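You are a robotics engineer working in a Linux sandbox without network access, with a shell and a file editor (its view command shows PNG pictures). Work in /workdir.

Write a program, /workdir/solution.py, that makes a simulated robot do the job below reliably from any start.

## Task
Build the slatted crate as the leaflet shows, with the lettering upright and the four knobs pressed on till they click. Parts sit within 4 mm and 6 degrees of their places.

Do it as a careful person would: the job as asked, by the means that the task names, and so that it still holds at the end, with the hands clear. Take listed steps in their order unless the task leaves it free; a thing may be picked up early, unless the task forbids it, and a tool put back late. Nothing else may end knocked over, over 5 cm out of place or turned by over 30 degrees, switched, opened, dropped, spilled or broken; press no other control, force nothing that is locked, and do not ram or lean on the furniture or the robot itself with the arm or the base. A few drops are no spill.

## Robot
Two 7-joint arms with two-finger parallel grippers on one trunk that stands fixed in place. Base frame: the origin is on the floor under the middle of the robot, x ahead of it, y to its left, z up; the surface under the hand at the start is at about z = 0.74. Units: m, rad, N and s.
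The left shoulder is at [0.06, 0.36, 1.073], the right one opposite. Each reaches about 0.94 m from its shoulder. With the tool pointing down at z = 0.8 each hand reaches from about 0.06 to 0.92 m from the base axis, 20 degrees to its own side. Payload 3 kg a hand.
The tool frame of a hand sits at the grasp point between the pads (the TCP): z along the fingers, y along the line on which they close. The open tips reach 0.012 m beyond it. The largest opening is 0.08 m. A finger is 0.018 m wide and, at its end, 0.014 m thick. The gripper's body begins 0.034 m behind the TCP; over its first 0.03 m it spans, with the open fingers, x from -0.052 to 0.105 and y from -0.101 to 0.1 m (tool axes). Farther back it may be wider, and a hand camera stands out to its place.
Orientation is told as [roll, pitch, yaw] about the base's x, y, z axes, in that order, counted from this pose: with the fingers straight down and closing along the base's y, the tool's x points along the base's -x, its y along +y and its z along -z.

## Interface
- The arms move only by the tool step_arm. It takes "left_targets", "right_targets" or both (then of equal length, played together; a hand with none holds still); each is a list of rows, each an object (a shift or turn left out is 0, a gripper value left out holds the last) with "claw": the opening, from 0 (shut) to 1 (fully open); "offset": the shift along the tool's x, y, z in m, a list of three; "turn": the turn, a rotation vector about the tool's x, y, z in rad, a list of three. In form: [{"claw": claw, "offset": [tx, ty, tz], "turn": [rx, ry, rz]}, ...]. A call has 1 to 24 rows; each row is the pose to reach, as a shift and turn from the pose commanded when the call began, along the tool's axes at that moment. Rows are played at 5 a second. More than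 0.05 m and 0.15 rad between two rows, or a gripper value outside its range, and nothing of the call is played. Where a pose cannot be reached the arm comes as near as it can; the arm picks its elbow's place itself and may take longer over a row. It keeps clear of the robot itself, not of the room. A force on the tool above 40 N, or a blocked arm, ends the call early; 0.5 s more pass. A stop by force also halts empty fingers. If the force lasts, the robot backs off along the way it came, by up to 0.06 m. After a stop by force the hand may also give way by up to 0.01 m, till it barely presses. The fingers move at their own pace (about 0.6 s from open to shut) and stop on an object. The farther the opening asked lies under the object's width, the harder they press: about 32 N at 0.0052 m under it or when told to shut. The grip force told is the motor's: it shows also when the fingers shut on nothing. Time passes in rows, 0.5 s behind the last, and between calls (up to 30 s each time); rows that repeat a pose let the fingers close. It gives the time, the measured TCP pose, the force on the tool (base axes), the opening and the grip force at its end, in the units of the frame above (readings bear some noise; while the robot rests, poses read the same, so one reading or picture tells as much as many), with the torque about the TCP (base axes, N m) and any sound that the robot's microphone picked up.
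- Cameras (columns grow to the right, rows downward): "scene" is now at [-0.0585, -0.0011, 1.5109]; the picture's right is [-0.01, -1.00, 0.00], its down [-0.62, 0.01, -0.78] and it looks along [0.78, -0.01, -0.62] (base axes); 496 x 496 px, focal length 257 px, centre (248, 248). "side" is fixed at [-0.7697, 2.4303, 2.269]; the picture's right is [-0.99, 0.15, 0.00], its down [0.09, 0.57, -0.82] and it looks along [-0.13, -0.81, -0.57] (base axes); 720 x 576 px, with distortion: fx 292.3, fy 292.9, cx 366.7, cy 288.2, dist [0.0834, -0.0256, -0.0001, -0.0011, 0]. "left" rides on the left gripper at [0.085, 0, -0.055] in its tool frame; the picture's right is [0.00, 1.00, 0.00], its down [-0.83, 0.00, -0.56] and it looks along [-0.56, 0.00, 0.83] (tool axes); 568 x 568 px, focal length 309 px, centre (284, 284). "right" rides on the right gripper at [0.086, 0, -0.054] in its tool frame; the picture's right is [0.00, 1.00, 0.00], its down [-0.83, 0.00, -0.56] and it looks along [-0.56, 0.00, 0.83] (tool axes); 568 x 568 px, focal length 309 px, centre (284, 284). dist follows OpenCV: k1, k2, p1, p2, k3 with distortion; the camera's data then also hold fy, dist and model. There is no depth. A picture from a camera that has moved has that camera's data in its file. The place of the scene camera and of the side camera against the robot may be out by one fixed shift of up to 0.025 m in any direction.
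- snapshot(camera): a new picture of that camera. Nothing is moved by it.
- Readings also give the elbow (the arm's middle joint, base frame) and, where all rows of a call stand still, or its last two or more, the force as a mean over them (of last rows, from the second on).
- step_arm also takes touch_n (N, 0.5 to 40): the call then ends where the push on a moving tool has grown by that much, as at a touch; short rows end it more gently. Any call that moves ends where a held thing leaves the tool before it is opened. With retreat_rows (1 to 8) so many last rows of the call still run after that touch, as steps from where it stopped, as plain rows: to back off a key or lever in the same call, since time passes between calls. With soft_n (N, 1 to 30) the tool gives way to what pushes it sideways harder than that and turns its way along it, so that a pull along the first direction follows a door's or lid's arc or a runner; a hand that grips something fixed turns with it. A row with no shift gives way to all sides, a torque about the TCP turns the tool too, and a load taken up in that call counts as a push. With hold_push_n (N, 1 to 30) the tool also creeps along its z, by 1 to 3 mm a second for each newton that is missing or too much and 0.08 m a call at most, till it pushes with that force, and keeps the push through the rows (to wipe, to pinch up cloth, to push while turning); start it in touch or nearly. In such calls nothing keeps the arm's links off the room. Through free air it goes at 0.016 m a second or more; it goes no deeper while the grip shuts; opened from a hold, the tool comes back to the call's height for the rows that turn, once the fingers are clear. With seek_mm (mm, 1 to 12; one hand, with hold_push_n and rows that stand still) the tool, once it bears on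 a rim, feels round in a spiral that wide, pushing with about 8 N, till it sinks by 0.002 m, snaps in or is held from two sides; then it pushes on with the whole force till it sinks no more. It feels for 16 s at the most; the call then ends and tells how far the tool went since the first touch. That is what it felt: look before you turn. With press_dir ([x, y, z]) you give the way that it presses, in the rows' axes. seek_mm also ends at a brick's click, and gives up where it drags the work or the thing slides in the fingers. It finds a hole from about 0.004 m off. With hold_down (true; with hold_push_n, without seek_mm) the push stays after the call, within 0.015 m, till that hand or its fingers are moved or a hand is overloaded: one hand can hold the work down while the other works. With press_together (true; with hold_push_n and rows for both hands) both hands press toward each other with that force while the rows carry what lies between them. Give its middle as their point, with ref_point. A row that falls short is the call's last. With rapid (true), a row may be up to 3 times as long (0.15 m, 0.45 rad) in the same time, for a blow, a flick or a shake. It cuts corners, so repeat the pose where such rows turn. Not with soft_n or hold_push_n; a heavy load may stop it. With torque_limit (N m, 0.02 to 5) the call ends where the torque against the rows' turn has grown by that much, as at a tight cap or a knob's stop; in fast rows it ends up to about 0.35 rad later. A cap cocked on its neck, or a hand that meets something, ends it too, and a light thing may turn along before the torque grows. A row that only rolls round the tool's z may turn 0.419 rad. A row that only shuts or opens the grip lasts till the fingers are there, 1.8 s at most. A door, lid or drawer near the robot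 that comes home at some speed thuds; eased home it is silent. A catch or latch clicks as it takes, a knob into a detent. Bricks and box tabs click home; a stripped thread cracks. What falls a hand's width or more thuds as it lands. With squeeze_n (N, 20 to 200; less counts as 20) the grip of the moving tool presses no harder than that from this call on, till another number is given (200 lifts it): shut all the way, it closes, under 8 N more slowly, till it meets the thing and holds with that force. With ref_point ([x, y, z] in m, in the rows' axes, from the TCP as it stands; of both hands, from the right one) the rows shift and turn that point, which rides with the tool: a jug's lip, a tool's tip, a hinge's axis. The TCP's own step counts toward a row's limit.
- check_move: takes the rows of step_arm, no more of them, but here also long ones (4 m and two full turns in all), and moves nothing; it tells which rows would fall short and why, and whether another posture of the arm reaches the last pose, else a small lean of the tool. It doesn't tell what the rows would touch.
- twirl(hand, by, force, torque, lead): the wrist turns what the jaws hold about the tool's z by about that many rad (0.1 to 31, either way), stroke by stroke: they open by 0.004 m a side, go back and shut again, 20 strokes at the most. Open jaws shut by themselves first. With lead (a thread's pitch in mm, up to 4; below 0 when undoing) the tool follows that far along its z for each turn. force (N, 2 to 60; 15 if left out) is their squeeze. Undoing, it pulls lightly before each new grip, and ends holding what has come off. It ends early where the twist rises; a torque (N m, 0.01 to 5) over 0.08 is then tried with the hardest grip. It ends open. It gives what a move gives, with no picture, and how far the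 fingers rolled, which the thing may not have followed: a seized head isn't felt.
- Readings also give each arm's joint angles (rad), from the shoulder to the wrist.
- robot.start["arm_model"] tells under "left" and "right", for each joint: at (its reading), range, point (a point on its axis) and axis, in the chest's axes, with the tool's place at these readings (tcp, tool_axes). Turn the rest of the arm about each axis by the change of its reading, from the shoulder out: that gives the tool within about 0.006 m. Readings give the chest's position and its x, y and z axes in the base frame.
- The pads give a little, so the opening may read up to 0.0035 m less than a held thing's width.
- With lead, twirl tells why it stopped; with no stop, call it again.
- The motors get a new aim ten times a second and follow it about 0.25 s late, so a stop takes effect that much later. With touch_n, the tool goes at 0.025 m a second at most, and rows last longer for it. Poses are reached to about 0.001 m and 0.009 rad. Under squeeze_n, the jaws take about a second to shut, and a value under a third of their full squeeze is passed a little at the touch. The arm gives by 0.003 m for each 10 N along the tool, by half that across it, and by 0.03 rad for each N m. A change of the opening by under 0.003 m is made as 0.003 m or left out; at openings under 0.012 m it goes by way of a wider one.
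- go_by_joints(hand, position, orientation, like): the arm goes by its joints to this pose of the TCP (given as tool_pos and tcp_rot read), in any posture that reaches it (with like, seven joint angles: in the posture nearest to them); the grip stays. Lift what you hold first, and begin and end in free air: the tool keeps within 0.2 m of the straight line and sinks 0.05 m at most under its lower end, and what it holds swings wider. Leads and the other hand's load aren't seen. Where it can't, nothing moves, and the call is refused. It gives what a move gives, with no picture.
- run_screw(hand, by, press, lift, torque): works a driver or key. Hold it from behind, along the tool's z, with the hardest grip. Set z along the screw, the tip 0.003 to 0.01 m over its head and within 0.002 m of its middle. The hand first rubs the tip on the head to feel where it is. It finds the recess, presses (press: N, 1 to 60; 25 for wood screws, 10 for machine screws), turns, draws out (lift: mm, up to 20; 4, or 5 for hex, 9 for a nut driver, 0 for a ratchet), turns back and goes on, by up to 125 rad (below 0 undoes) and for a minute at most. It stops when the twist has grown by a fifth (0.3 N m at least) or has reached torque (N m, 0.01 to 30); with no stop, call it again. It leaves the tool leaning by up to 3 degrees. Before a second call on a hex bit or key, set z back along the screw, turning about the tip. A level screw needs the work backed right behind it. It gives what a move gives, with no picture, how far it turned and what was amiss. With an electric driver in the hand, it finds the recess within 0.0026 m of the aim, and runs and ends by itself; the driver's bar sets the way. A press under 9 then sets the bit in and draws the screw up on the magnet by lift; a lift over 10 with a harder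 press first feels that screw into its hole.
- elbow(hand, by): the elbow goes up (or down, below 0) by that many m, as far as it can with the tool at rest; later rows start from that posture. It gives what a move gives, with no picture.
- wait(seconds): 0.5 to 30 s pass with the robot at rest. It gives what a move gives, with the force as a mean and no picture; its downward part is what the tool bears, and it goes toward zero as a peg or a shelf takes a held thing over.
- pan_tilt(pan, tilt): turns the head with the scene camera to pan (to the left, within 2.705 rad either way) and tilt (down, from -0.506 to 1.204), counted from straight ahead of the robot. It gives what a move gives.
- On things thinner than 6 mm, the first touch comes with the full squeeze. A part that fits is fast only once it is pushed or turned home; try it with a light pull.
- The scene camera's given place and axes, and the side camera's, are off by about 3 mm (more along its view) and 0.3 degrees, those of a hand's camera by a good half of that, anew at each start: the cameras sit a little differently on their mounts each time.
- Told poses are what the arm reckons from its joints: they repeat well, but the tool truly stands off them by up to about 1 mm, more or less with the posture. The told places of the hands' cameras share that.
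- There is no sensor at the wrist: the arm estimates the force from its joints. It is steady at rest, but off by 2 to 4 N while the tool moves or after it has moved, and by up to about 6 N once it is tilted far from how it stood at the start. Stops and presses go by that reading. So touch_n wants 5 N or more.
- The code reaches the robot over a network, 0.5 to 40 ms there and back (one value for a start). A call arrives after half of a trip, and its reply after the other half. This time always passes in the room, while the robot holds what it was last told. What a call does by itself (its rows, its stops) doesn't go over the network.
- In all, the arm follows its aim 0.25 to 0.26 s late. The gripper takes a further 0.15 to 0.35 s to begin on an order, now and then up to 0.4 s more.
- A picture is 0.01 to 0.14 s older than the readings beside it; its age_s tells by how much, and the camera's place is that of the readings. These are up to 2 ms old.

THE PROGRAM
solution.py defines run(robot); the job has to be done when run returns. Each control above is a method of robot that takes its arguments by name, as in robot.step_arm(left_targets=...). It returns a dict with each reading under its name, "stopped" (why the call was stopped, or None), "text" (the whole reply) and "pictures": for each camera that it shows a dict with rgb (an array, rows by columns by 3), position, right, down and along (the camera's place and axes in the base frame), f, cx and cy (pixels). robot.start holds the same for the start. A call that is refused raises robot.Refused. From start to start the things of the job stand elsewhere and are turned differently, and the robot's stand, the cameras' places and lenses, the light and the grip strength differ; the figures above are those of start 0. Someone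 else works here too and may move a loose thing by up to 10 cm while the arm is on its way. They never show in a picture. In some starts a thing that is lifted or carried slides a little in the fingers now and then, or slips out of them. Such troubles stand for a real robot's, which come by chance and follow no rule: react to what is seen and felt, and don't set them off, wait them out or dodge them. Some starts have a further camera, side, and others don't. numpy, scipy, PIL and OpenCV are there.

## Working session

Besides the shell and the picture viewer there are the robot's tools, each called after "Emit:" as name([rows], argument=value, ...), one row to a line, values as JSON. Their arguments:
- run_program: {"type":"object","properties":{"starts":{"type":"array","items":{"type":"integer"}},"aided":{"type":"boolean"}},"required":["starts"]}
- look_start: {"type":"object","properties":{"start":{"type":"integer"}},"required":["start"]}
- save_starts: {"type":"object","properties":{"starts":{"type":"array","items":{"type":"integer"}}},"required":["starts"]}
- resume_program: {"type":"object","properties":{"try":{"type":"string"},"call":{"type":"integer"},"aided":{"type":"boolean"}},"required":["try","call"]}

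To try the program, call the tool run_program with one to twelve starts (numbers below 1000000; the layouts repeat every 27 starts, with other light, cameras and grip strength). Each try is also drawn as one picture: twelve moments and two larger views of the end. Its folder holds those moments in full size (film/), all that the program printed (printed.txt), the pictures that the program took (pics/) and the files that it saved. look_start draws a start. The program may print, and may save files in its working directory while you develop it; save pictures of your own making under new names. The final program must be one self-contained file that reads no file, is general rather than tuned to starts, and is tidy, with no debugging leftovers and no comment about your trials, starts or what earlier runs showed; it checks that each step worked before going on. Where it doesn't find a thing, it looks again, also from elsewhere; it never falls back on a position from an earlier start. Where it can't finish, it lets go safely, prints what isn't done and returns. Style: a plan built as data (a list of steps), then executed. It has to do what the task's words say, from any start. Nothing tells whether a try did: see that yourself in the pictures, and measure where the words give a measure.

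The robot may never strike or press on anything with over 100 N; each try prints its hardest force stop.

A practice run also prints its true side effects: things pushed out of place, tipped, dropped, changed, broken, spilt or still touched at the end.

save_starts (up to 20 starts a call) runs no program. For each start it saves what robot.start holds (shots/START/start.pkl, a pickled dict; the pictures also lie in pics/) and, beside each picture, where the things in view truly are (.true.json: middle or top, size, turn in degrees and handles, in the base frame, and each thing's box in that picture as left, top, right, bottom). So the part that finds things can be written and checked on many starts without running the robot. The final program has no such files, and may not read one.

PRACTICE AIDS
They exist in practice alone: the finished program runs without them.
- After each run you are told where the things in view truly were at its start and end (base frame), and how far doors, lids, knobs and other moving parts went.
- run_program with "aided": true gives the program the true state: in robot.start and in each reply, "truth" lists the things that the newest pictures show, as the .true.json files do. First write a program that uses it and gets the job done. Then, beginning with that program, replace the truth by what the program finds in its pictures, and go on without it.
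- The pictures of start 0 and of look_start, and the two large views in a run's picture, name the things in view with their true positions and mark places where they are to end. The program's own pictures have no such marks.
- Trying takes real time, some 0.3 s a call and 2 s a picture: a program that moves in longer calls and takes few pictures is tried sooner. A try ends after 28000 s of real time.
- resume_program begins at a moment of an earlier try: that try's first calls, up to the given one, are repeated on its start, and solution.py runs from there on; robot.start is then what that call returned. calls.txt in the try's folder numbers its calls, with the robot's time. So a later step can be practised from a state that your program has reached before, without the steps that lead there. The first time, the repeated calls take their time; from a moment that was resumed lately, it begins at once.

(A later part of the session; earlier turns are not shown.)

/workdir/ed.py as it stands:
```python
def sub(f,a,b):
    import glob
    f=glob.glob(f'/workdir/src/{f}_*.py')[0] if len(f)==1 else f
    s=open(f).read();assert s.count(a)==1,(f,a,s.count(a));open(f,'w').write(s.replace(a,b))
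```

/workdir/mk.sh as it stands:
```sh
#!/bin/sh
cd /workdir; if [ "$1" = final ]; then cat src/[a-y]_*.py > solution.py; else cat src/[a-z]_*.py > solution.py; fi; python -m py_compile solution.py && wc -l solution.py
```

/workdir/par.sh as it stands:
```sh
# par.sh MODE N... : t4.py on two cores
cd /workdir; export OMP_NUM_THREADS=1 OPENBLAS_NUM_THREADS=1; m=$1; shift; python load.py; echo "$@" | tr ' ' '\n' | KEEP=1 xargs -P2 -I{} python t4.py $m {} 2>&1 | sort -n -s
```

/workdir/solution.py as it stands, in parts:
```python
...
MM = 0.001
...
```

```bash
cd /workdir && python - <<'E'
from ed import sub
sub('f',"""(-1.5 if way.on_top else 1) * MM * bool(touched))""","""-1.5 * MM if way.on_top else MM * bool(touched))""")
E
sh par.sh l 24 25; sh mk.sh final && awk 'length>120{print FILENAME": "FNR}' solution.py; grep -c "pickle\|_dropping\|open(" solution.py; grep -n "open(" solution.py; python -m pyflakes solution.py 2>&1 | head; rm -rf tmp/src032; cp -r src tmp/src032
```

```text
24 [p -16,8,-8°] [f -30,-50,8°] [s -8,24,-8°] sgs:l1.2/2.9 draw(b -39,7,0°) draw(b -24,4,0°) fork(b -39,7,0°) fork(b -45,18,-12°) | 290 t36
25 [p -40,0,0°] [f -30,10,8°] [s -40,0,-8°] draw(b -39,-10,0°) fork(b -48,-2,-12°) | 271 t22
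2449 solution.py
2
2332:        def in_the_open(part):
2341:                if in_the_open(part) or not (self.loaded or any(self.pick_for(post, [poke]) for post in spare_posts())):
python3.13: No module named pyflakes
```

```bash
cd /workdir && sed -i 's/in_the_open/accessible/g' src/f_skills.py && sh mk.sh final && grep -c "open(" solution.py; rm -rf tmp/src032; cp -r src tmp/src032
```

```text
2449 solution.py
0
```

Emit:
run_program(starts=[303,317,331,345,359])

```text
start 303: the program ran to its end; ended at 943 s after 465 calls; force stops 0; side effects: none; picture: runs/032_start303/film.png
truly, at the start (base frame, m): slatted crate floor middle [0.661, 0.058, 0.752], turned -40.0 degrees; corner post middle [0.783, -0.141, 0.81], turned -109.0 degrees; corner post middle [0.761, -0.203, 0.81], turned -109.0 degrees; corner post middle [0.74, -0.266, 0.81], turned -109.0 degrees; corner post middle [0.719, -0.328, 0.81], turned -109.0 degrees; long plain slat middle [0.565, 0.376, 0.766], turned -76.0 degrees; long plain slat middle [0.602, 0.385, 0.766], turned -76.0 degrees; long green slat middle [0.639, 0.394, 0.766], turned -76.0 degrees; long green slat middle [0.676, 0.403, 0.766], turned -76.0 degrees; short plain slat middle [0.781, 0.378, 0.766], turned -77.0 degrees; short plain slat middle [0.818, 0.386, 0.766], turned -77.0 degrees; short green slat middle [0.855, 0.395, 0.766], turned -77.0 degrees; short green slat middle [0.892, 0.403, 0.766], turned -77.0 degrees; carrying bar middle [0.901, -0.385, 0.746], turned -68.0 degrees; carrying bar middle [0.633, -0.404, 0.746], turned 81.0 degrees; post knob middle [0.643, -0.275, 0.75], turned -82.0 degrees
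truly, at the end (base frame, m): slatted crate floor middle [0.648, 0.04, 0.752], turned -69.0 degrees; corner post middle [0.62, -0.087, 0.81], turned -158.0 degrees; corner post middle [0.541, 0.114, 0.81], turned -68.0 degrees; corner post middle [0.756, -0.034, 0.81], turned -68.0 degrees; corner post middle [0.677, 0.167, 0.81], turned -158.0 degrees; long plain slat middle [0.716, 0.066, 0.786], turned -69.0 degrees; long plain slat middle [0.58, 0.014, 0.786], turned -68.0 degrees; long green slat middle [0.716, 0.067, 0.83], turned -69.0 degrees; long green slat middle [0.58, 0.014, 0.83], turned -69.0 degrees; short plain slat middle [0.609, 0.141, 0.786], turned 21.0 degrees; short plain slat middle [0.687, -0.06, 0.786], turned -159.0 degrees; short green slat middle [0.687, -0.061, 0.83], turned -159.0 degrees; short green slat middle [0.609, 0.141, 0.83], turned 21.0 degrees; carrying bar middle [0.608, 0.141, 0.859], turned -158.0 degrees; carrying bar middle [0.687, -0.061, 0.859], turned 22.0 degrees; post knob middle [0.541, 0.114, 0.876], turned 157.0 degrees
fit bar 1: the bar slipped out of the fingers
fit bar 1: the bar slipped out of the fingers
fit knob 2: the knob is not where it was
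The crate is built.

start 317: the program ran to its end; ended at 939 s after 488 calls; force stops 0; side effects: none; picture: runs/032_start317/film.png
truly, at the start (base frame, m): slatted crate floor middle [0.713, 0.023, 0.752], turned -89.0 degrees; corner post middle [0.796, -0.166, 0.81], turned -90.0 degrees; corner post middle [0.796, -0.232, 0.81], turned -90.0 degrees; corner post middle [0.796, -0.298, 0.81], turned -90.0 degrees; corner post middle [0.796, -0.364, 0.81], turned -90.0 degrees; long plain slat middle [0.568, 0.37, 0.766], turned -83.0 degrees; long plain slat middle [0.605, 0.375, 0.766], turned -83.0 degrees; long green slat middle [0.643, 0.38, 0.766], turned -83.0 degrees; long green slat middle [0.681, 0.385, 0.766], turned -83.0 degrees; short plain slat middle [0.756, 0.344, 0.766], turned -76.0 degrees; short plain slat middle [0.792, 0.353, 0.766], turned -76.0 degrees; short green slat middle [0.829, 0.362, 0.766], turned -76.0 degrees; short green slat middle [0.866, 0.371, 0.766], turned -76.0 degrees; carrying bar middle [0.656, -0.444, 0.746], turned 166.0 degrees; carrying bar middle [0.708, -0.262, 0.746], turned 81.0 degrees; post knob middle [0.615, -0.251, 0.75], turned 135.0 degrees
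truly, at the end (base frame, m): slatted crate floor middle [0.644, -0.014, 0.752], turned -75.0 degrees; corner post middle [0.545, 0.071, 0.81], turned -75.0 degrees; corner post middle [0.603, -0.137, 0.81], turned -75.0 degrees; corner post middle [0.743, -0.099, 0.81], turned -75.0 degrees; corner post middle [0.686, 0.109, 0.81], turned 16.0 degrees; long plain slat middle [0.715, 0.005, 0.786], turned -75.0 degrees; long plain slat middle [0.574, -0.033, 0.786], turned -75.0 degrees; long green slat middle [0.715, 0.005, 0.83], turned -75.0 degrees; long green slat middle [0.574, -0.033, 0.83], turned -75.0 degrees; short plain slat middle [0.673, -0.118, 0.786], turned -165.0 degrees; short plain slat middle [0.616, 0.09, 0.786], turned 15.0 degrees; short green slat middle [0.673, -0.117, 0.83], turned -165.0 degrees; short green slat middle [0.616, 0.09, 0.83], turned 15.0 degrees; carrying bar middle [0.672, -0.118, 0.859], turned -165.0 degrees; carrying bar middle [0.615, 0.091, 0.859], turned 15.0 degrees; post knob middle [0.743, -0.099, 0.876], turned 119.0 degrees
fit short green slat 2: the short green slat slipped out of the fingers
fit knob 4: the knob does not go into its place as it is held
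The crate is built.

start 331: the program ran to its end; ended at 780 s after 394 calls; force stops 0; side effects: none; picture: runs/032_start331/film.png
truly, at the start (base frame, m): slatted crate floor middle [0.71, 0.017, 0.752], turned -92.0 degrees; corner post middle [0.774, -0.215, 0.81], turned -88.0 degrees; corner post middle [0.777, -0.281, 0.81], turned -88.0 degrees; corner post middle [0.78, -0.347, 0.81], turned -88.0 degrees; corner post middle [0.782, -0.413, 0.81], turned -88.0 degrees; long plain slat middle [0.561, 0.353, 0.766], turned -96.0 degrees; long plain slat middle [0.599, 0.349, 0.766], turned -96.0 degrees; long green slat middle [0.637, 0.345, 0.766], turned -96.0 degrees; long green slat middle [0.674, 0.341, 0.766], turned -96.0 degrees; short plain slat middle [0.821, 0.352, 0.766], turned -70.0 degrees; short plain slat middle [0.857, 0.365, 0.766], turned -70.0 degrees; short green slat middle [0.892, 0.378, 0.766], turned -70.0 degrees; short green slat middle [0.928, 0.392, 0.766], turned -70.0 degrees; carrying bar middle [0.561, -0.411, 0.746], turned 96.0 degrees; carrying bar middle [0.676, -0.225, 0.746], turned -93.0 degrees; post knob middle [0.702, -0.349, 0.75], turned 176.0 degrees
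truly, at the end (base frame, m): slatted crate floor middle [0.622, -0.02, 0.752], turned -92.0 degrees; corner post middle [0.552, 0.09, 0.81], turned -91.0 degrees; corner post middle [0.546, -0.126, 0.81], turned -92.0 degrees; corner post middle [0.692, -0.13, 0.81], turned -92.0 degrees; long plain slat middle [0.549, -0.018, 0.786], turned -91.0 degrees; long plain slat middle [0.695, -0.023, 0.786], turned -92.0 degrees; long green slat middle [0.695, -0.022, 0.83], turned -92.0 degrees; long green slat middle [0.55, -0.018, 0.83], turned -92.0 degrees; short plain slat middle [0.619, -0.128, 0.786], turned -2.0 degrees; short plain slat middle [0.625, 0.088, 0.786], turned -2.0 degrees; short green slat middle [0.625, 0.087, 0.83], turned -2.0 degrees; short green slat middle [0.619, -0.129, 0.83], turned -2.0 degrees; carrying bar middle [0.625, 0.088, 0.859], turned -2.0 degrees; carrying bar middle [0.618, -0.128, 0.859], turned 178.0 degrees; post knob middle [0.698, 0.085, 0.876], turned -66.0 degrees; post knob middle [0.546, -0.126, 0.876], turned -155.0 degrees
The crate is built.

start 345: the program ran to its end; ended at 700 s after 352 calls; force stops 0; side effects: none; picture: runs/032_start345/film.png
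truly, at the start (base frame, m): slatted crate floor middle [0.665, 0.069, 0.752], turned 174.0 degrees; corner post middle [0.785, -0.161, 0.81], turned -90.0 degrees; corner post middle [0.785, -0.227, 0.81], turned -90.0 degrees; corner post middle [0.786, -0.293, 0.81], turned -90.0 degrees; corner post middle [0.786, -0.359, 0.81], turned -90.0 degrees; long plain slat middle [0.571, 0.395, 0.766], turned -91.0 degrees; long plain slat middle [0.609, 0.394, 0.766], turned -91.0 degrees; long green slat middle [0.647, 0.393, 0.766], turned -91.0 degrees; long green slat middle [0.685, 0.393, 0.766], turned -91.0 degrees; short plain slat middle [0.766, 0.407, 0.766], turned -108.0 degrees; short plain slat middle [0.802, 0.395, 0.766], turned -108.0 degrees; short green slat middle [0.838, 0.384, 0.766], turned -108.0 degrees; short green slat middle [0.875, 0.372, 0.766], turned -108.0 degrees; carrying bar middle [0.654, -0.248, 0.746], turned 80.0 degrees; carrying bar middle [0.718, -0.256, 0.746], turned -95.0 degrees; post knob middle [0.551, -0.282, 0.75], turned 34.0 degrees
truly, at the end (base frame, m): slatted crate floor middle [0.635, 0.02, 0.752], turned -180.0 degrees; corner post middle [0.743, 0.095, 0.81], turned -89.0 degrees; corner post middle [0.527, -0.053, 0.81], turned -90.0 degrees; corner post middle [0.526, 0.093, 0.81], turned -90.0 degrees; corner post middle [0.744, -0.052, 0.81], turned -89.0 degrees; long plain slat middle [0.636, -0.053, 0.786], turned 0.0 degrees; long plain slat middle [0.634, 0.094, 0.786], turned 1.0 degrees; long green slat middle [0.636, -0.053, 0.83], turned 0.0 degrees; long green slat middle [0.635, 0.094, 0.83], turned 1.0 degrees; short plain slat middle [0.743, 0.021, 0.786], turned -89.0 degrees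; short plain slat middle [0.527, 0.02, 0.786], turned -90.0 degrees; short green slat middle [0.743, 0.021, 0.83], turned -90.0 degrees; short green slat middle [0.527, 0.02, 0.83], turned 90.0 degrees; carrying bar middle [0.527, 0.02, 0.859], turned 90.0 degrees; carrying bar middle [0.743, 0.021, 0.859], turned -89.0 degrees; post knob middle [0.526, 0.093, 0.876], turned 35.0 degrees
The crate is built.

start 359: the program ran to its end; ended at 820 s after 402 calls; force stops 0; side effects: none; picture: runs/032_start359/film.png
truly, at the start (base frame, m): slatted crate floor middle [0.687, 0.037, 0.752], turned -96.0 degrees; corner post middle [0.765, -0.14, 0.81], turned -92.0 degrees; corner post middle [0.763, -0.206, 0.81], turned -92.0 degrees; corner post middle [0.761, -0.272, 0.81], turned -92.0 degrees; corner post middle [0.759, -0.338, 0.81], turned -92.0 degrees; long plain slat middle [0.578, 0.387, 0.766], turned -78.0 degrees; long plain slat middle [0.616, 0.394, 0.766], turned -78.0 degrees; long green slat middle [0.653, 0.402, 0.766], turned -78.0 degrees; long green slat middle [0.69, 0.41, 0.766], turned -78.0 degrees; short plain slat middle [0.765, 0.355, 0.766], turned -93.0 degrees; short plain slat middle [0.802, 0.353, 0.766], turned -93.0 degrees; short green slat middle [0.84, 0.35, 0.766], turned -93.0 degrees; short green slat middle [0.878, 0.348, 0.766], turned -93.0 degrees; carrying bar middle [0.657, -0.267, 0.746], turned -90.0 degrees; carrying bar middle [0.601, -0.308, 0.746], turned 96.0 degrees; post knob middle [0.549, -0.26, 0.75], turned 107.0 degrees
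truly, at the end (base frame, m): slatted crate floor middle [0.619, -0.011, 0.752], turned -87.0 degrees; corner post middle [0.542, 0.094, 0.81], turned -87.0 degrees; corner post middle [0.551, -0.122, 0.81], turned -88.0 degrees; corner post middle [0.696, -0.116, 0.81], turned -87.0 degrees; corner post middle [0.687, 0.1, 0.81], turned -87.0 degrees; long plain slat middle [0.692, -0.008, 0.786], turned -87.0 degrees; long plain slat middle [0.546, -0.014, 0.786], turned 92.0 degrees; long green slat middle [0.692, -0.007, 0.83], turned -88.0 degrees; long green slat middle [0.546, -0.014, 0.83], turned -87.0 degrees; short plain slat middle [0.624, -0.119, 0.786], turned 3.0 degrees; short plain slat middle [0.614, 0.098, 0.786], turned 3.0 degrees; short green slat middle [0.624, -0.119, 0.83], turned -177.0 degrees; short green slat middle [0.615, 0.098, 0.83], turned 3.0 degrees; carrying bar middle [0.623, -0.118, 0.859], turned -177.0 degrees; carrying bar middle [0.614, 0.097, 0.859], turned 2.0 degrees; post knob middle [0.551, -0.122, 0.876], turned 110.0 degrees
fit short green slat 2: the short green slat slipped out of the fingers
The crate is built.
```

```bash
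cd /workdir && ls runs | tail -8 && ls runs/032_start303 && python ends.py 303 317 331 345 359; cat ends.py; wc -l solution.py; cp solution.py tmp/sol_final_032.py; md5sum solution.py
```

```text
031_start11
031_start16
031_start5
032_start303
032_start317
032_start331
032_start345
032_start359
calls.txt
film
film.png
pics
printed.txt
solution.py
# end views: zoom of the last film frame and the last watcher picture
import sys,glob,cv2,os,numpy as np
ims=[]
for s in sys.argv[1:]:
    d=sorted(glob.glob(f'runs/*_start{s}'))[-1]
    a=cv2.imread(sorted(glob.glob(d+'/film/*.png'))[-1]);h,w=a.shape[:2]
    a=a[int(.33*h):int(.69*h),int(.33*w):int(.69*w)]
    P=sorted(glob.glob(d+'/pics/*.png'),key=lambda f:int(os.path.basename(f).split('_')[0]))
    b=cv2.imread(P[-2])[:400,84:-84][::-1,::-1]
    im=np.hstack([cv2.resize(x,(300,300),interpolation=cv2.INTER_CUBIC) for x in (a,b)])
    cv2.putText(im,str(s),(4,20),0,.7,(0,255,255),2);ims.append(im)
while len(ims)%3: ims.append(0*ims[0])
cv2.imwrite('tmp/ends.png',np.vstack([np.hstack(ims[i:i+3]) for i in range(0,len(ims),3)]))
2449 solution.py
051060bcc533549c7cd3fcb74d1792ae  solution.py
```

View /workdir/tmp/ends.png

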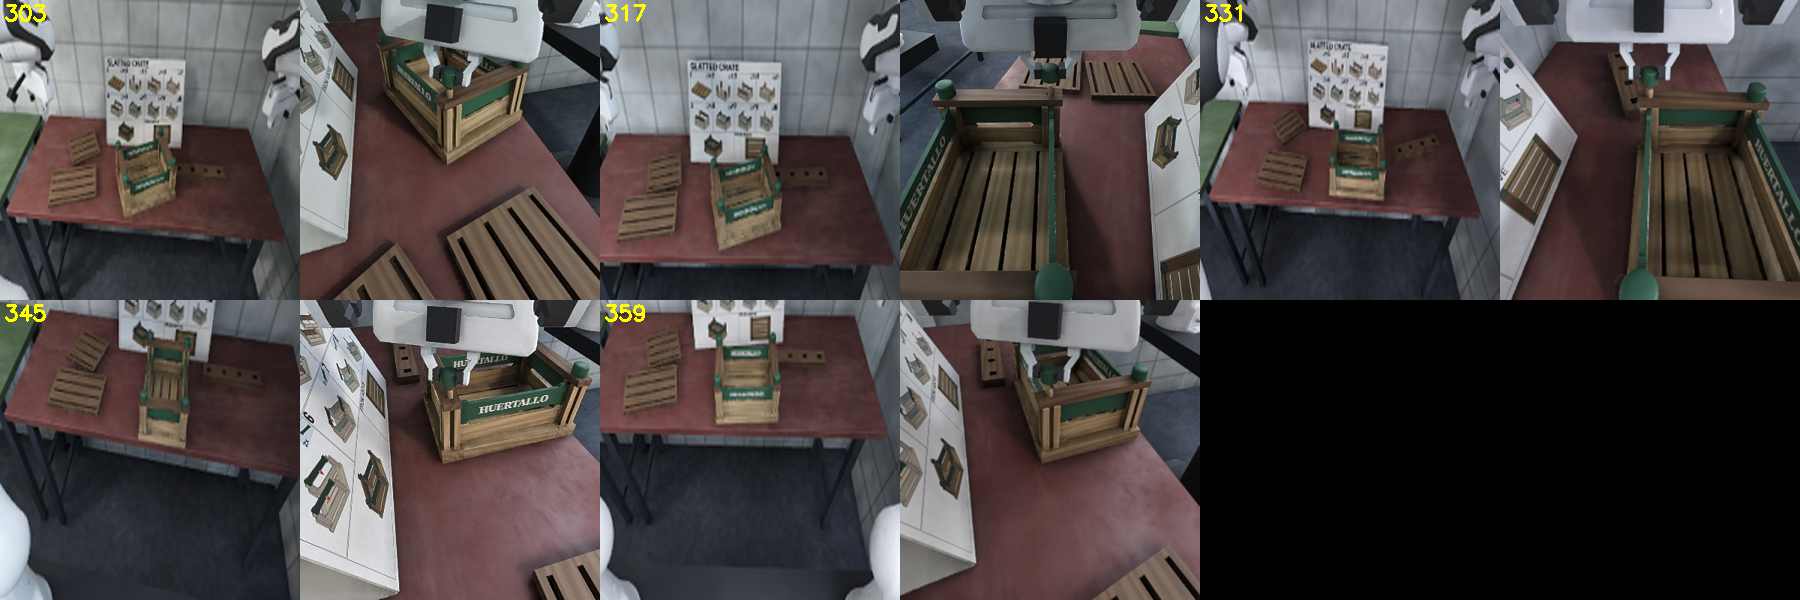

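View /workdir/runs/032_start317/film.png

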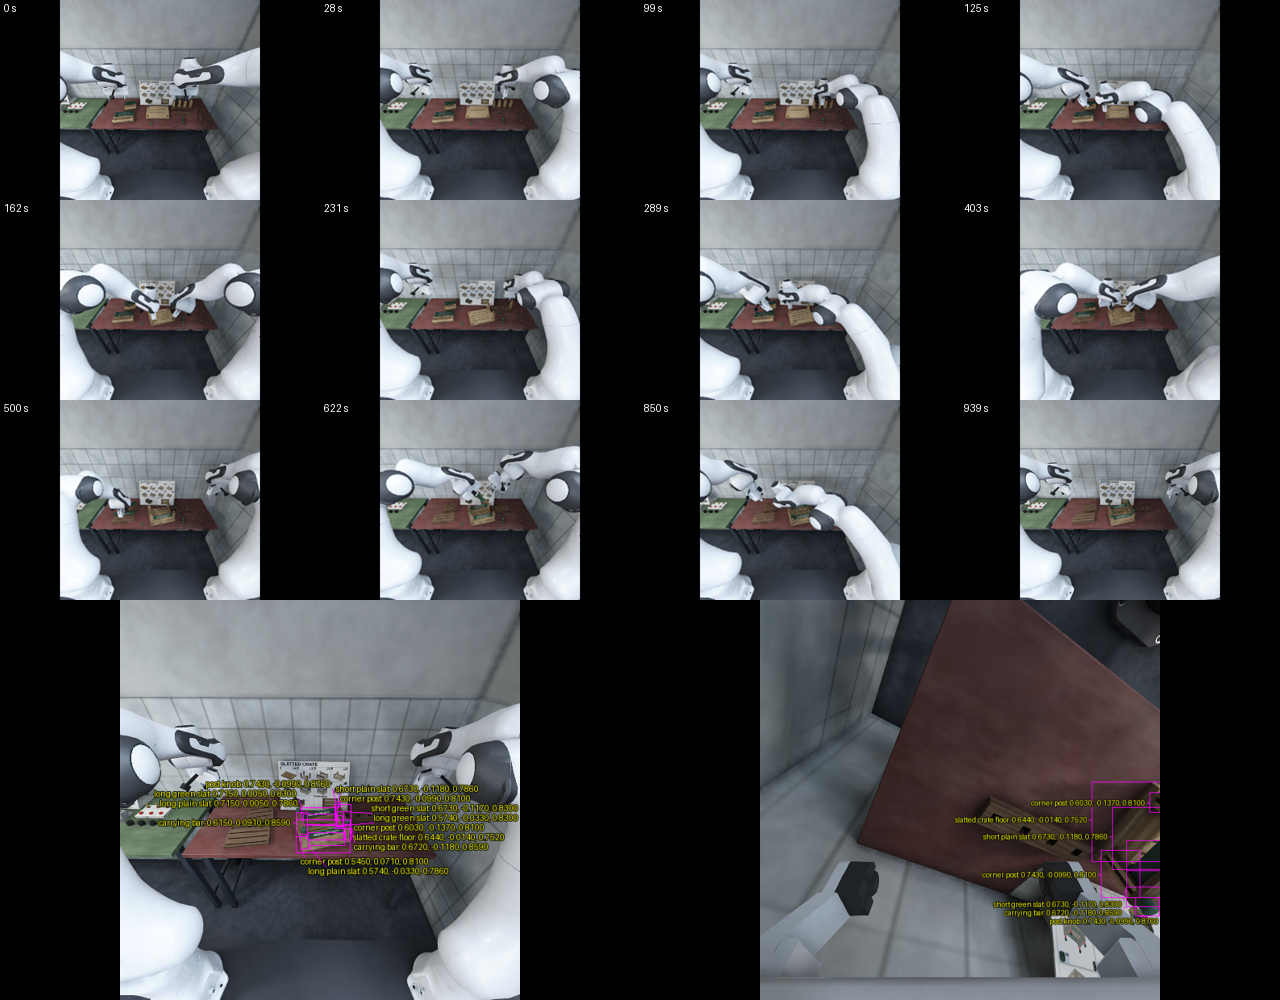

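Emit:
run_program(starts=[373,387,401,415,429,443,457])

```text
start 373: the program ran to its end; ended at 833 s after 417 calls; force stops 0; side effects: none; picture: runs/033_start373/film.png
truly, at the start (base frame, m): slatted crate floor middle [0.706, 0.145, 0.752], turned 7.0 degrees; corner post middle [0.767, -0.153, 0.81], turned -89.0 degrees; corner post middle [0.769, -0.219, 0.81], turned -89.0 degrees; corner post middle [0.77, -0.285, 0.81], turned -89.0 degrees; corner post middle [0.772, -0.351, 0.81], turned -89.0 degrees; long plain slat middle [0.623, 0.405, 0.766], turned -104.0 degrees; long plain slat middle [0.66, 0.396, 0.766], turned -104.0 degrees; long green slat middle [0.696, 0.387, 0.766], turned -104.0 degrees; long green slat middle [0.733, 0.377, 0.766], turned -104.0 degrees; short plain slat middle [0.839, 0.364, 0.766], turned -91.0 degrees; short plain slat middle [0.876, 0.364, 0.766], turned -91.0 degrees; short green slat middle [0.914, 0.363, 0.766], turned -91.0 degrees; short green slat middle [0.952, 0.362, 0.766], turned -91.0 degrees; carrying bar middle [0.712, -0.142, 0.746], turned -90.0 degrees; carrying bar middle [0.65, -0.272, 0.746], turned -92.0 degrees; post knob middle [0.766, -0.02, 0.75], turned 44.0 degrees
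truly, at the end (base frame, m): slatted crate floor middle [0.659, 0.017, 0.752], turned 88.0 degrees; corner post middle [0.729, -0.093, 0.81], turned -1.0 degrees; corner post middle [0.589, 0.127, 0.81], turned -91.0 degrees; corner post middle [0.583, -0.089, 0.81], turned -91.0 degrees; corner post middle [0.734, 0.123, 0.81], turned -91.0 degrees; long plain slat middle [0.732, 0.015, 0.786], turned -91.0 degrees; long plain slat middle [0.586, 0.019, 0.786], turned -92.0 degrees; long green slat middle [0.732, 0.015, 0.83], turned -92.0 degrees; long green slat middle [0.586, 0.02, 0.83], turned -91.0 degrees; short plain slat middle [0.656, -0.091, 0.786], turned -2.0 degrees; short plain slat middle [0.662, 0.125, 0.786], turned -1.0 degrees; short green slat middle [0.662, 0.124, 0.83], turned 178.0 degrees; short green slat middle [0.657, -0.091, 0.83], turned -2.0 degrees; carrying bar middle [0.662, 0.125, 0.859], turned 178.0 degrees; carrying bar middle [0.656, -0.091, 0.859], turned 178.0 degrees; post knob middle [0.583, -0.089, 0.876], turned 73.0 degrees
The crate is built.

start 387: the program ran to its end; ended at 1011 s after 465 calls; force stops 0; side effects: none; picture: runs/033_start387/film.png
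truly, at the start (base frame, m): slatted crate floor middle [0.707, 0.026, 0.752], turned -88.0 degrees; corner post middle [0.787, -0.156, 0.81], turned -91.0 degrees; corner post middle [0.785, -0.222, 0.81], turned -91.0 degrees; corner post middle [0.784, -0.288, 0.81], turned -91.0 degrees; corner post middle [0.782, -0.354, 0.81], turned -91.0 degrees; long plain slat middle [0.571, 0.337, 0.766], turned -105.0 degrees; long plain slat middle [0.608, 0.327, 0.766], turned -105.0 degrees; long green slat middle [0.644, 0.318, 0.766], turned -105.0 degrees; long green slat middle [0.681, 0.308, 0.766], turned -105.0 degrees; short plain slat middle [0.802, 0.416, 0.766], turned -127.0 degrees; short plain slat middle [0.832, 0.393, 0.766], turned -127.0 degrees; short green slat middle [0.862, 0.37, 0.766], turned -127.0 degrees; short green slat middle [0.892, 0.347, 0.766], turned -127.0 degrees; carrying bar middle [0.623, -0.393, 0.746], turned -65.0 degrees; carrying bar middle [0.718, -0.227, 0.746], turned -92.0 degrees; post knob middle [0.566, 0.1, 0.75], turned 58.0 degrees
truly, at the end (base frame, m): slatted crate floor middle [0.637, -0.003, 0.752], turned -72.0 degrees; corner post middle [0.673, 0.122, 0.81], turned 18.0 degrees; corner post middle [0.534, 0.079, 0.81], turned -72.0 degrees; corner post middle [0.599, -0.128, 0.81], turned -72.0 degrees; corner post middle [0.738, -0.084, 0.81], turned -72.0 degrees; long plain slat middle [0.706, 0.019, 0.786], turned -72.0 degrees; long plain slat middle [0.566, -0.024, 0.786], turned 107.0 degrees; long green slat middle [0.706, 0.02, 0.83], turned -73.0 degrees; long green slat middle [0.567, -0.024, 0.83], turned -73.0 degrees; short plain slat middle [0.603, 0.1, 0.786], turned -163.0 degrees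; short plain slat middle [0.669, -0.106, 0.786], turned -163.0 degrees; short green slat middle [0.668, -0.106, 0.83], turned 18.0 degrees; short green slat middle [0.603, 0.101, 0.83], turned -163.0 degrees; carrying bar middle [0.668, -0.106, 0.859], turned -162.0 degrees; carrying bar middle [0.604, 0.1, 0.859], turned -163.0 degrees; post knob middle [0.534, 0.079, 0.876], turned 77.0 degrees
fit long plain slat 1: the long plain slat slipped out of the fingers
fit bar 2: the bar is not where it was
The crate is built.

start 401: the program ran to its end; ended at 828 s after 408 calls; force stops 0; side effects: none; picture: runs/033_start401/film.png
truly, at the start (base frame, m): slatted crate floor middle [0.69, 0.185, 0.752], turned -94.0 degrees; corner post middle [0.796, -0.066, 0.81], turned -90.0 degrees; corner post middle [0.796, -0.132, 0.81], turned -90.0 degrees; corner post middle [0.796, -0.198, 0.81], turned -90.0 degrees; corner post middle [0.796, -0.264, 0.81], turned -90.0 degrees; long plain slat middle [0.582, 0.475, 0.766], turned -82.0 degrees; long plain slat middle [0.62, 0.48, 0.766], turned -82.0 degrees; long green slat middle [0.658, 0.486, 0.766], turned -82.0 degrees; long green slat middle [0.695, 0.491, 0.766], turned -82.0 degrees; short plain slat middle [0.826, 0.446, 0.766], turned -96.0 degrees; short plain slat middle [0.864, 0.442, 0.766], turned -96.0 degrees; short green slat middle [0.901, 0.439, 0.766], turned -96.0 degrees; short green slat middle [0.939, 0.435, 0.766], turned -96.0 degrees; carrying bar middle [0.731, -0.225, 0.746], turned -95.0 degrees; carrying bar middle [0.649, -0.327, 0.746], turned 97.0 degrees; post knob middle [0.672, -0.004, 0.75], turned -34.0 degrees
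truly, at the end (base frame, m): slatted crate floor middle [0.64, 0.049, 0.752], turned -80.0 degrees; corner post middle [0.692, 0.168, 0.81], turned -79.0 degrees; corner post middle [0.731, -0.045, 0.81], turned -169.0 degrees; corner post middle [0.588, -0.071, 0.81], turned -79.0 degrees; corner post middle [0.549, 0.141, 0.81], turned -80.0 degrees; long plain slat middle [0.711, 0.062, 0.786], turned -80.0 degrees; long plain slat middle [0.568, 0.035, 0.786], turned -79.0 degrees; long green slat middle [0.712, 0.062, 0.83], turned -80.0 degrees; long green slat middle [0.569, 0.035, 0.83], turned -80.0 degrees; short plain slat middle [0.66, -0.058, 0.786], turned 10.0 degrees; short plain slat middle [0.62, 0.155, 0.786], turned 11.0 degrees; short green slat middle [0.621, 0.155, 0.83], turned -169.0 degrees; short green slat middle [0.66, -0.058, 0.83], turned -170.0 degrees; carrying bar middle [0.66, -0.058, 0.859], turned -170.0 degrees; carrying bar middle [0.62, 0.155, 0.859], turned 11.0 degrees; post knob middle [0.549, 0.141, 0.876], turned 20.0 degrees
The crate is built.

start 415: the program ran to its end; ended at 1279 s after 542 calls; force stops 0; side effects: none; picture: runs/033_start415/film.png
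truly, at the start (base frame, m): slatted crate floor middle [0.721, -0.005, 0.752], turned -110.0 degrees; corner post middle [0.834, -0.242, 0.81], turned -87.0 degrees; corner post middle [0.838, -0.307, 0.81], turned -87.0 degrees; corner post middle [0.841, -0.373, 0.81], turned -87.0 degrees; corner post middle [0.844, -0.439, 0.81], turned -87.0 degrees; long plain slat middle [0.621, 0.288, 0.766], turned -91.0 degrees; long plain slat middle [0.659, 0.288, 0.766], turned -91.0 degrees; long green slat middle [0.697, 0.287, 0.766], turned -91.0 degrees; long green slat middle [0.735, 0.286, 0.766], turned -91.0 degrees; short plain slat middle [0.783, 0.36, 0.766], turned -90.0 degrees; short plain slat middle [0.821, 0.36, 0.766], turned -90.0 degrees; short green slat middle [0.859, 0.359, 0.766], turned -90.0 degrees; short green slat middle [0.897, 0.359, 0.766], turned -90.0 degrees; carrying bar middle [0.64, -0.516, 0.746], turned -98.0 degrees; carrying bar middle [0.605, -0.311, 0.746], turned -88.0 degrees; post knob middle [0.684, -0.328, 0.75], turned -61.0 degrees
truly, at the end (base frame, m): slatted crate floor middle [0.643, -0.048, 0.752], turned -92.0 degrees; corner post middle [0.573, 0.062, 0.81], turned 88.0 degrees; corner post middle [0.567, -0.154, 0.81], turned -93.0 degrees; corner post middle [0.713, -0.159, 0.81], turned -92.0 degrees; long plain slat middle [0.716, -0.051, 0.786], turned -92.0 degrees; long plain slat middle [0.57, -0.046, 0.786], turned -91.0 degrees; long green slat middle [0.717, -0.051, 0.83], turned 89.0 degrees; long green slat middle [0.57, -0.046, 0.83], turned -92.0 degrees; short plain slat middle [0.641, -0.156, 0.786], turned 178.0 degrees; short plain slat middle [0.647, 0.06, 0.786], turned -2.0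 degrees; short green slat middle [0.641, -0.157, 0.83], turned -2.0 degrees; short green slat middle [0.647, 0.06, 0.83], turned -2.0 degrees; carrying bar middle [0.64, -0.156, 0.859], turned 178.0 degrees; carrying bar middle [0.646, 0.06, 0.859], turned -2.0 degrees; post knob middle [0.713, -0.159, 0.876], turned -153.0 degrees; post knob middle [0.567, -0.154, 0.876], turned -77.0 degrees
fit post 1: the post slipped out of the fingers
fit short plain slat 2: the floor is not where it was
fit short plain slat 2: the short plain slat has shifted in the fingers
fit bar 1: the bar slipped out of the fingers
fit bar 2: the bar is not where it was
solution.py:1714: RuntimeWarning: Mean of empty slice.
  sunk = (self.relief.gaps(apply(goal, self.points)) < -MM).mean()
  ret = ret.dtype.type(ret / rcount)
fit knob 4: no knob is within reach
The crate is built.

start 429: the program ran to its end; ended at 836 s after 411 calls; force stops 0; side effects: none; picture: runs/033_start429/film.png
truly, at the start (base frame, m): slatted crate floor middle [0.664, 0.049, 0.752], turned 94.0 degrees; corner post middle [0.796, -0.166, 0.81], turned -90.0 degrees; corner post middle [0.796, -0.232, 0.81], turned -90.0 degrees; corner post middle [0.796, -0.298, 0.81], turned -90.0 degrees; corner post middle [0.796, -0.364, 0.81], turned -90.0 degrees; long plain slat middle [0.579, 0.391, 0.766], turned -83.0 degrees; long plain slat middle [0.616, 0.396, 0.766], turned -83.0 degrees; long green slat middle [0.654, 0.401, 0.766], turned -83.0 degrees; long green slat middle [0.692, 0.405, 0.766], turned -83.0 degrees; short plain slat middle [0.756, 0.402, 0.766], turned -97.0 degrees; short plain slat middle [0.794, 0.397, 0.766], turned -97.0 degrees; short green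 slat middle [0.832, 0.392, 0.766], turned -97.0 degrees; short green slat middle [0.869, 0.387, 0.766], turned -97.0 degrees; carrying bar middle [0.623, -0.249, 0.746], turned -84.0 degrees; carrying bar middle [0.938, -0.446, 0.746], turned 80.0 degrees; post knob middle [0.549, -0.181, 0.75], turned -53.0 degrees
truly, at the end (base frame, m): slatted crate floor middle [0.635, 0.002, 0.752], turned 101.0 degrees; corner post middle [0.686, 0.122, 0.81], turned 12.0 degrees; corner post middle [0.543, 0.094, 0.81], turned -79.0 degrees; corner post middle [0.584, -0.118, 0.81], turned -80.0 degrees; corner post middle [0.727, -0.091, 0.81], turned -79.0 degrees; long plain slat middle [0.707, 0.016, 0.786], turned -79.0 degrees; long plain slat middle [0.564, -0.012, 0.786], turned -79.0 degrees; long green slat middle [0.707, 0.015, 0.83], turned -79.0 degrees; long green slat middle [0.564, -0.012, 0.83], turned -79.0 degrees; short plain slat middle [0.656, -0.105, 0.786], turned -169.0 degrees; short plain slat middle [0.615, 0.108, 0.786], turned 11.0 degrees; short green slat middle [0.615, 0.107, 0.83], turned 11.0 degrees; short green slat middle [0.657, -0.105, 0.83], turned -169.0 degrees; carrying bar middle [0.655, -0.104, 0.859], turned -169.0 degrees; carrying bar middle [0.615, 0.108, 0.859], turned 11.0 degrees; post knob middle [0.686, 0.122, 0.876], turned -130.0 degrees
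The crate is built.

start 443: the program ran to its end; ended at 799 s after 387 calls; force stops 0; side effects: none; picture: runs/033_start443/film.png
truly, at the start (base frame, m): slatted crate floor middle [0.702, 0.06, 0.752], turned -97.0 degrees; corner post middle [0.796, -0.166, 0.81], turned -90.0 degrees; corner post middle [0.796, -0.232, 0.81], turned -90.0 degrees; corner post middle [0.796, -0.298, 0.81], turned -90.0 degrees; corner post middle [0.796, -0.364, 0.81], turned -90.0 degrees; long plain slat middle [0.566, 0.361, 0.766], turned -86.0 degrees; long plain slat middle [0.604, 0.363, 0.766], turned -86.0 degrees; long green slat middle [0.642, 0.365, 0.766], turned -86.0 degrees; long green slat middle [0.68, 0.368, 0.766], turned -86.0 degrees; short plain slat middle [0.782, 0.355, 0.766], turned -74.0 degrees; short plain slat middle [0.819, 0.365, 0.766], turned -74.0 degrees; short green slat middle [0.855, 0.376, 0.766], turned -74.0 degrees; short green slat middle [0.892, 0.386, 0.766], turned -74.0 degrees; carrying bar middle [0.686, -0.22, 0.746], turned 48.0 degrees; carrying bar middle [0.672, -0.442, 0.746], turned -179.0 degrees; post knob middle [0.653, -0.328, 0.75], turned -109.0 degrees
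truly, at the end (base frame, m): slatted crate floor middle [0.652, 0.002, 0.752], turned -67.0 degrees; corner post middle [0.679, 0.13, 0.81], turned 22.0 degrees; corner post middle [0.627, -0.126, 0.81], turned -67.0 degrees; corner post middle [0.544, 0.074, 0.81], turned -68.0 degrees; corner post middle [0.762, -0.07, 0.81], turned 23.0 degrees; long plain slat middle [0.72, 0.03, 0.786], turned -67.0 degrees; long plain slat middle [0.586, -0.026, 0.786], turned -68.0 degrees; long green slat middle [0.72, 0.029, 0.83], turned -67.0 degrees; long green slat middle [0.586, -0.026, 0.83], turned -67.0 degrees; short plain slat middle [0.694, -0.097, 0.786], turned -157.0 degrees; short plain slat middle [0.611, 0.102, 0.786], turned -157.0 degrees; short green slat middle [0.694, -0.098, 0.83], turned -157.0 degrees; short green slat middle [0.612, 0.102, 0.83], turned -158.0 degrees; carrying bar middle [0.611, 0.102, 0.859], turned 23.0 degrees; carrying bar middle [0.693, -0.097, 0.859], turned -157.0 degrees; post knob middle [0.762, -0.07, 0.876], turned -90.0 degrees
fit bar 2: the bar slipped out of the fingers
fit bar 2: the bar is not where it was
The crate is built.

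start 457: the program ran to its end; ended at 752 s after 381 calls; force stops 1, the hardest at 40 N; side effects: none; picture: runs/033_start457/film.png
truly, at the start (base frame, m): slatted crate floor middle [0.669, -0.003, 0.752], turned -10.0 degrees; corner post middle [0.797, -0.196, 0.81], turned -93.0 degrees; corner post middle [0.794, -0.262, 0.81], turned -93.0 degrees; corner post middle [0.791, -0.328, 0.81], turned -93.0 degrees; corner post middle [0.788, -0.394, 0.81], turned -93.0 degrees; long plain slat middle [0.563, 0.327, 0.766], turned -81.0 degrees; long plain slat middle [0.601, 0.333, 0.766], turned -81.0 degrees; long green slat middle [0.639, 0.339, 0.766], turned -81.0 degrees; long green slat middle [0.676, 0.345, 0.766], turned -81.0 degrees; short plain slat middle [0.771, 0.41, 0.766], turned -100.0 degrees; short plain slat middle [0.809, 0.404, 0.766], turned -100.0 degrees; short green slat middle [0.846, 0.397, 0.766], turned -100.0 degrees; short green slat middle [0.884, 0.391, 0.766], turned -100.0 degrees; carrying bar middle [0.909, -0.305, 0.746], turned 104.0 degrees; carrying bar middle [0.681, -0.237, 0.746], turned -77.0 degrees; post knob middle [0.631, -0.381, 0.75], turned -50.0 degrees
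truly, at the end (base frame, m): slatted crate floor middle [0.64, 0.005, 0.752], turned -4.0 degrees; corner post middle [0.527, -0.06, 0.81], turned -94.0 degrees; corner post middle [0.538, 0.085, 0.81], turned -94.0 degrees; corner post middle [0.743, -0.075, 0.81], turned -95.0 degrees; corner post middle [0.753, 0.071, 0.81], turned -94.0 degrees; long plain slat middle [0.636, -0.067, 0.786], turned -4.0 degrees; long plain slat middle [0.646, 0.079, 0.786], turned -4.0 degrees; long green slat middle [0.636, -0.067, 0.83], turned -4.0 degrees; long green slat middle [0.646, 0.078, 0.83], turned -4.0 degrees; short plain slat middle [0.748, -0.002, 0.786], turned -94.0 degrees; short plain slat middle [0.532, 0.013, 0.786], turned -94.0 degrees; short green slat middle [0.748, -0.002, 0.83], turned -94.0 degrees; short green slat middle [0.533, 0.013, 0.83], turned -94.0 degrees; carrying bar middle [0.748, -0.001, 0.859], turned 86.0 degrees; carrying bar middle [0.533, 0.013, 0.859], turned -94.0 degrees; post knob middle [0.743, -0.075, 0.876], turned -24.0 degrees
The crate is built.
```

```bash
cd /workdir && md5sum solution.py && ls runs/033_start415 && python ends.py 373 387 401 415 429 443 457; cat runs/033_start415/printed.txt; sed -n 1670,1740p solution.py
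```

```text
051060bcc533549c7cd3fcb74d1792ae  solution.py
calls.txt
film
film.png
pics
printed.txt
solution.py
fit post 1: the post slipped out of the fingers
fit short plain slat 2: the floor is not where it was
fit short plain slat 2: the short plain slat has shifted in the fingers
fit bar 1: the bar slipped out of the fingers
fit bar 2: the bar is not where it was
solution.py:1714: RuntimeWarning: Mean of empty slice.
  sunk = (self.relief.gaps(apply(goal, self.points)) < -MM).mean()
numpy/_core/_methods.py:144: RuntimeWarning: invalid value encountered in scalar divide
  ret = ret.dtype.type(ret / rcount)
fit knob 4: no knob is within reach
The crate is built.
    spots = slides(shift(*table.pose[:2, 3]), 0.6, 0.025, 0, 1)
    spots = spots[(table.inset(spots[:, :3, 3]) > 0.035) & (relief.gaps(spots[:, :3, 3], 0.036) > -TABLE_Z - MM)]
    around = np.vstack([circle(70, 28), circle(120, 45), circle(160, 110)]) * MM + TABLE_Z * UP
    costs = (3 * norm(spots[:, :2, 3] - part.middle[:2]) + 6 * (relief.gaps(spread(spots, around), 0.018) < 0).mean(1)
             + (0.5 if attitude == UPRIGHT else 3) * ramp(-table.inset(spots[:, :3, 3]), -0.12, -0.03))
    yaws = np.array([turn(z=yaw * DEG) @ pose for yaw in range(0, 360, 30)])
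    poses = (spots[:, None] @ yaws).reshape(-1, 4, 4)
    costs = np.repeat(costs, len(yaws)) + arm.lifting_strain(poses @ hold)
    poses = poses[np.argsort(costs)[:np.isfinite(costs).sum()]]
    outline = spread(poses, part.shape.skin[::11])
    outline[..., 2] = TABLE_Z + MM
    return poses[(table.inset(outline).min(1) > 25 * MM) & (relief.gap(outline, 27 * MM) > 0)]


# ---------------------------------------------------------------- pushing things over the table

class Shover:
    """Plans straight strokes for a lying thing: from behind, with the fingers or a stick, or by its top."""

    def __init__(self, arms, thing, table, relief, stick=None):
        self.arms, self.thing, self.table, self.relief, self.stick = arms, thing, table, relief, stick
        self.points = thing.shape.core[relief.gaps(apply(thing.pose, thing.shape.core)) > 0][::3]
        foot = min(thing.skin, key=lambda point: point[2])
        self.ground = foot[2] + np.clip(-relief.gaps(foot), 0, 4 * MM)
        self.leans = np.abs(thing.pose[2, :3]).max() < np.cos(8 * DEG)
        self.snags = self.leans and self.ground > TABLE_Z + 8 * MM  # its lower edge may catch in a rack's slot
        self.inset = min(0.03 if stick else 0.045, table.inset(thing.middle) - MM)
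        self.hands, self.room = [], {}
        tilts, openings = ((0, -30, -48, -66), [stick.width]) if stick else ((0, -15, -28, -42), (0, FORKED))
        for yaw, tilt, opening in itertools.product(range(0, 360, 30), tilts, openings):
            hand = hand_pose(0, 0, 0, yaw * DEG, tilt * DEG)
            tips = apply(hand, stick.points if stick else hand_points(opening)[0])
            low = tips[tips[:, 2] < tips[:, 2].min() + np.ptp(thing.skin[:, 2])]
            lowest = low[low[:, 2] < low[:, 2].min() + 10 * MM]
            hand = shift(-low[:, 0].max(), -lowest[:, 1].mean(), 2.5 * MM - low[:, 2].min()) @ hand
            self.hands.append((yaw % 180, tilt, opening, hand))

    def goals(self, pose, heading, angle):
        """The poses that the thing can take on the way in that heading, turned by the angle."""
        middle = apply(pose, self.thing.shape.middle)
        for length in np.arange(2, 21) * 8 * MM:
            share = min(1, length / (0.09 * abs(angle) + MM))
            end = middle + length * turn(z=heading)[:3, 0]
            goal = shift(*end) @ turn(z=angle * share) @ shift(*-middle) @ pose
            sunk = (self.relief.gaps(apply(goal, self.points)) < -MM).mean()
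            if sunk > 0.06 * self.leans or self.table.inset(end) < self.inset:
                return
            if share == 1:
                yield length, goal

    def techniques(self, pose, heading, angle, lengths, goal):
        """Costs for each length, opening, whether on top, the hand's first pose, and how far it goes."""
        thing = Body(self.thing.kind, pose)
        frame = shift(*thing.middle[:2], self.ground) @ turn(z=heading)
        before, after = (apply(inv(frame) @ at, thing.shape.skin) for at in (pose, goal))
        ridge = before[norm(before[:, :2]) < 12 * MM, 2].max()
        slips = np.minimum(lengths, 0.6 * np.ptp(before[:, 0]))
        costs = 20 * lengths + 8 * (self.snags and np.ptp(before[:, 1]) > np.ptp(before[:, 0]))
        for yaw, tilt, opening, hand in self.hands:
            forked = opening == FORKED
            if (yaw == 0 and np.ptp(after[:, 1]) > 0.12 if forked
                    else not angle and (yaw == 90 or (yaw == 0 and thing.kind != 'knob'))):
                behind = before[np.abs(before[:, 1]) < opening / 2 + 20 * MM, 0].min() - 3 * MM
                travel = lengths - lengths[0] + after[:, 0].min() - behind + 2 * MM
                for aside in (0, 6, -6) if self.leans else [0]:
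                    yield (costs + abs(tilt) / 40 + abs(aside) / 6 + (3 if forked else 5), opening, False,
                           frame @ shift(behind, aside * MM) @ hand, travel)
            if not (angle or opening or thing.kind in (*SLOTS, 'knob')):
                tip = apply(hand, [9 * MM * np.sign(tilt), 0, 12 * MM])
                for back in (0.3, 0, -0.2):
                    start = frame @ shift(*[-back * np.ptp(before[:, 0]), 0, ridge + 1.5 * MM] - tip) @ hand
```

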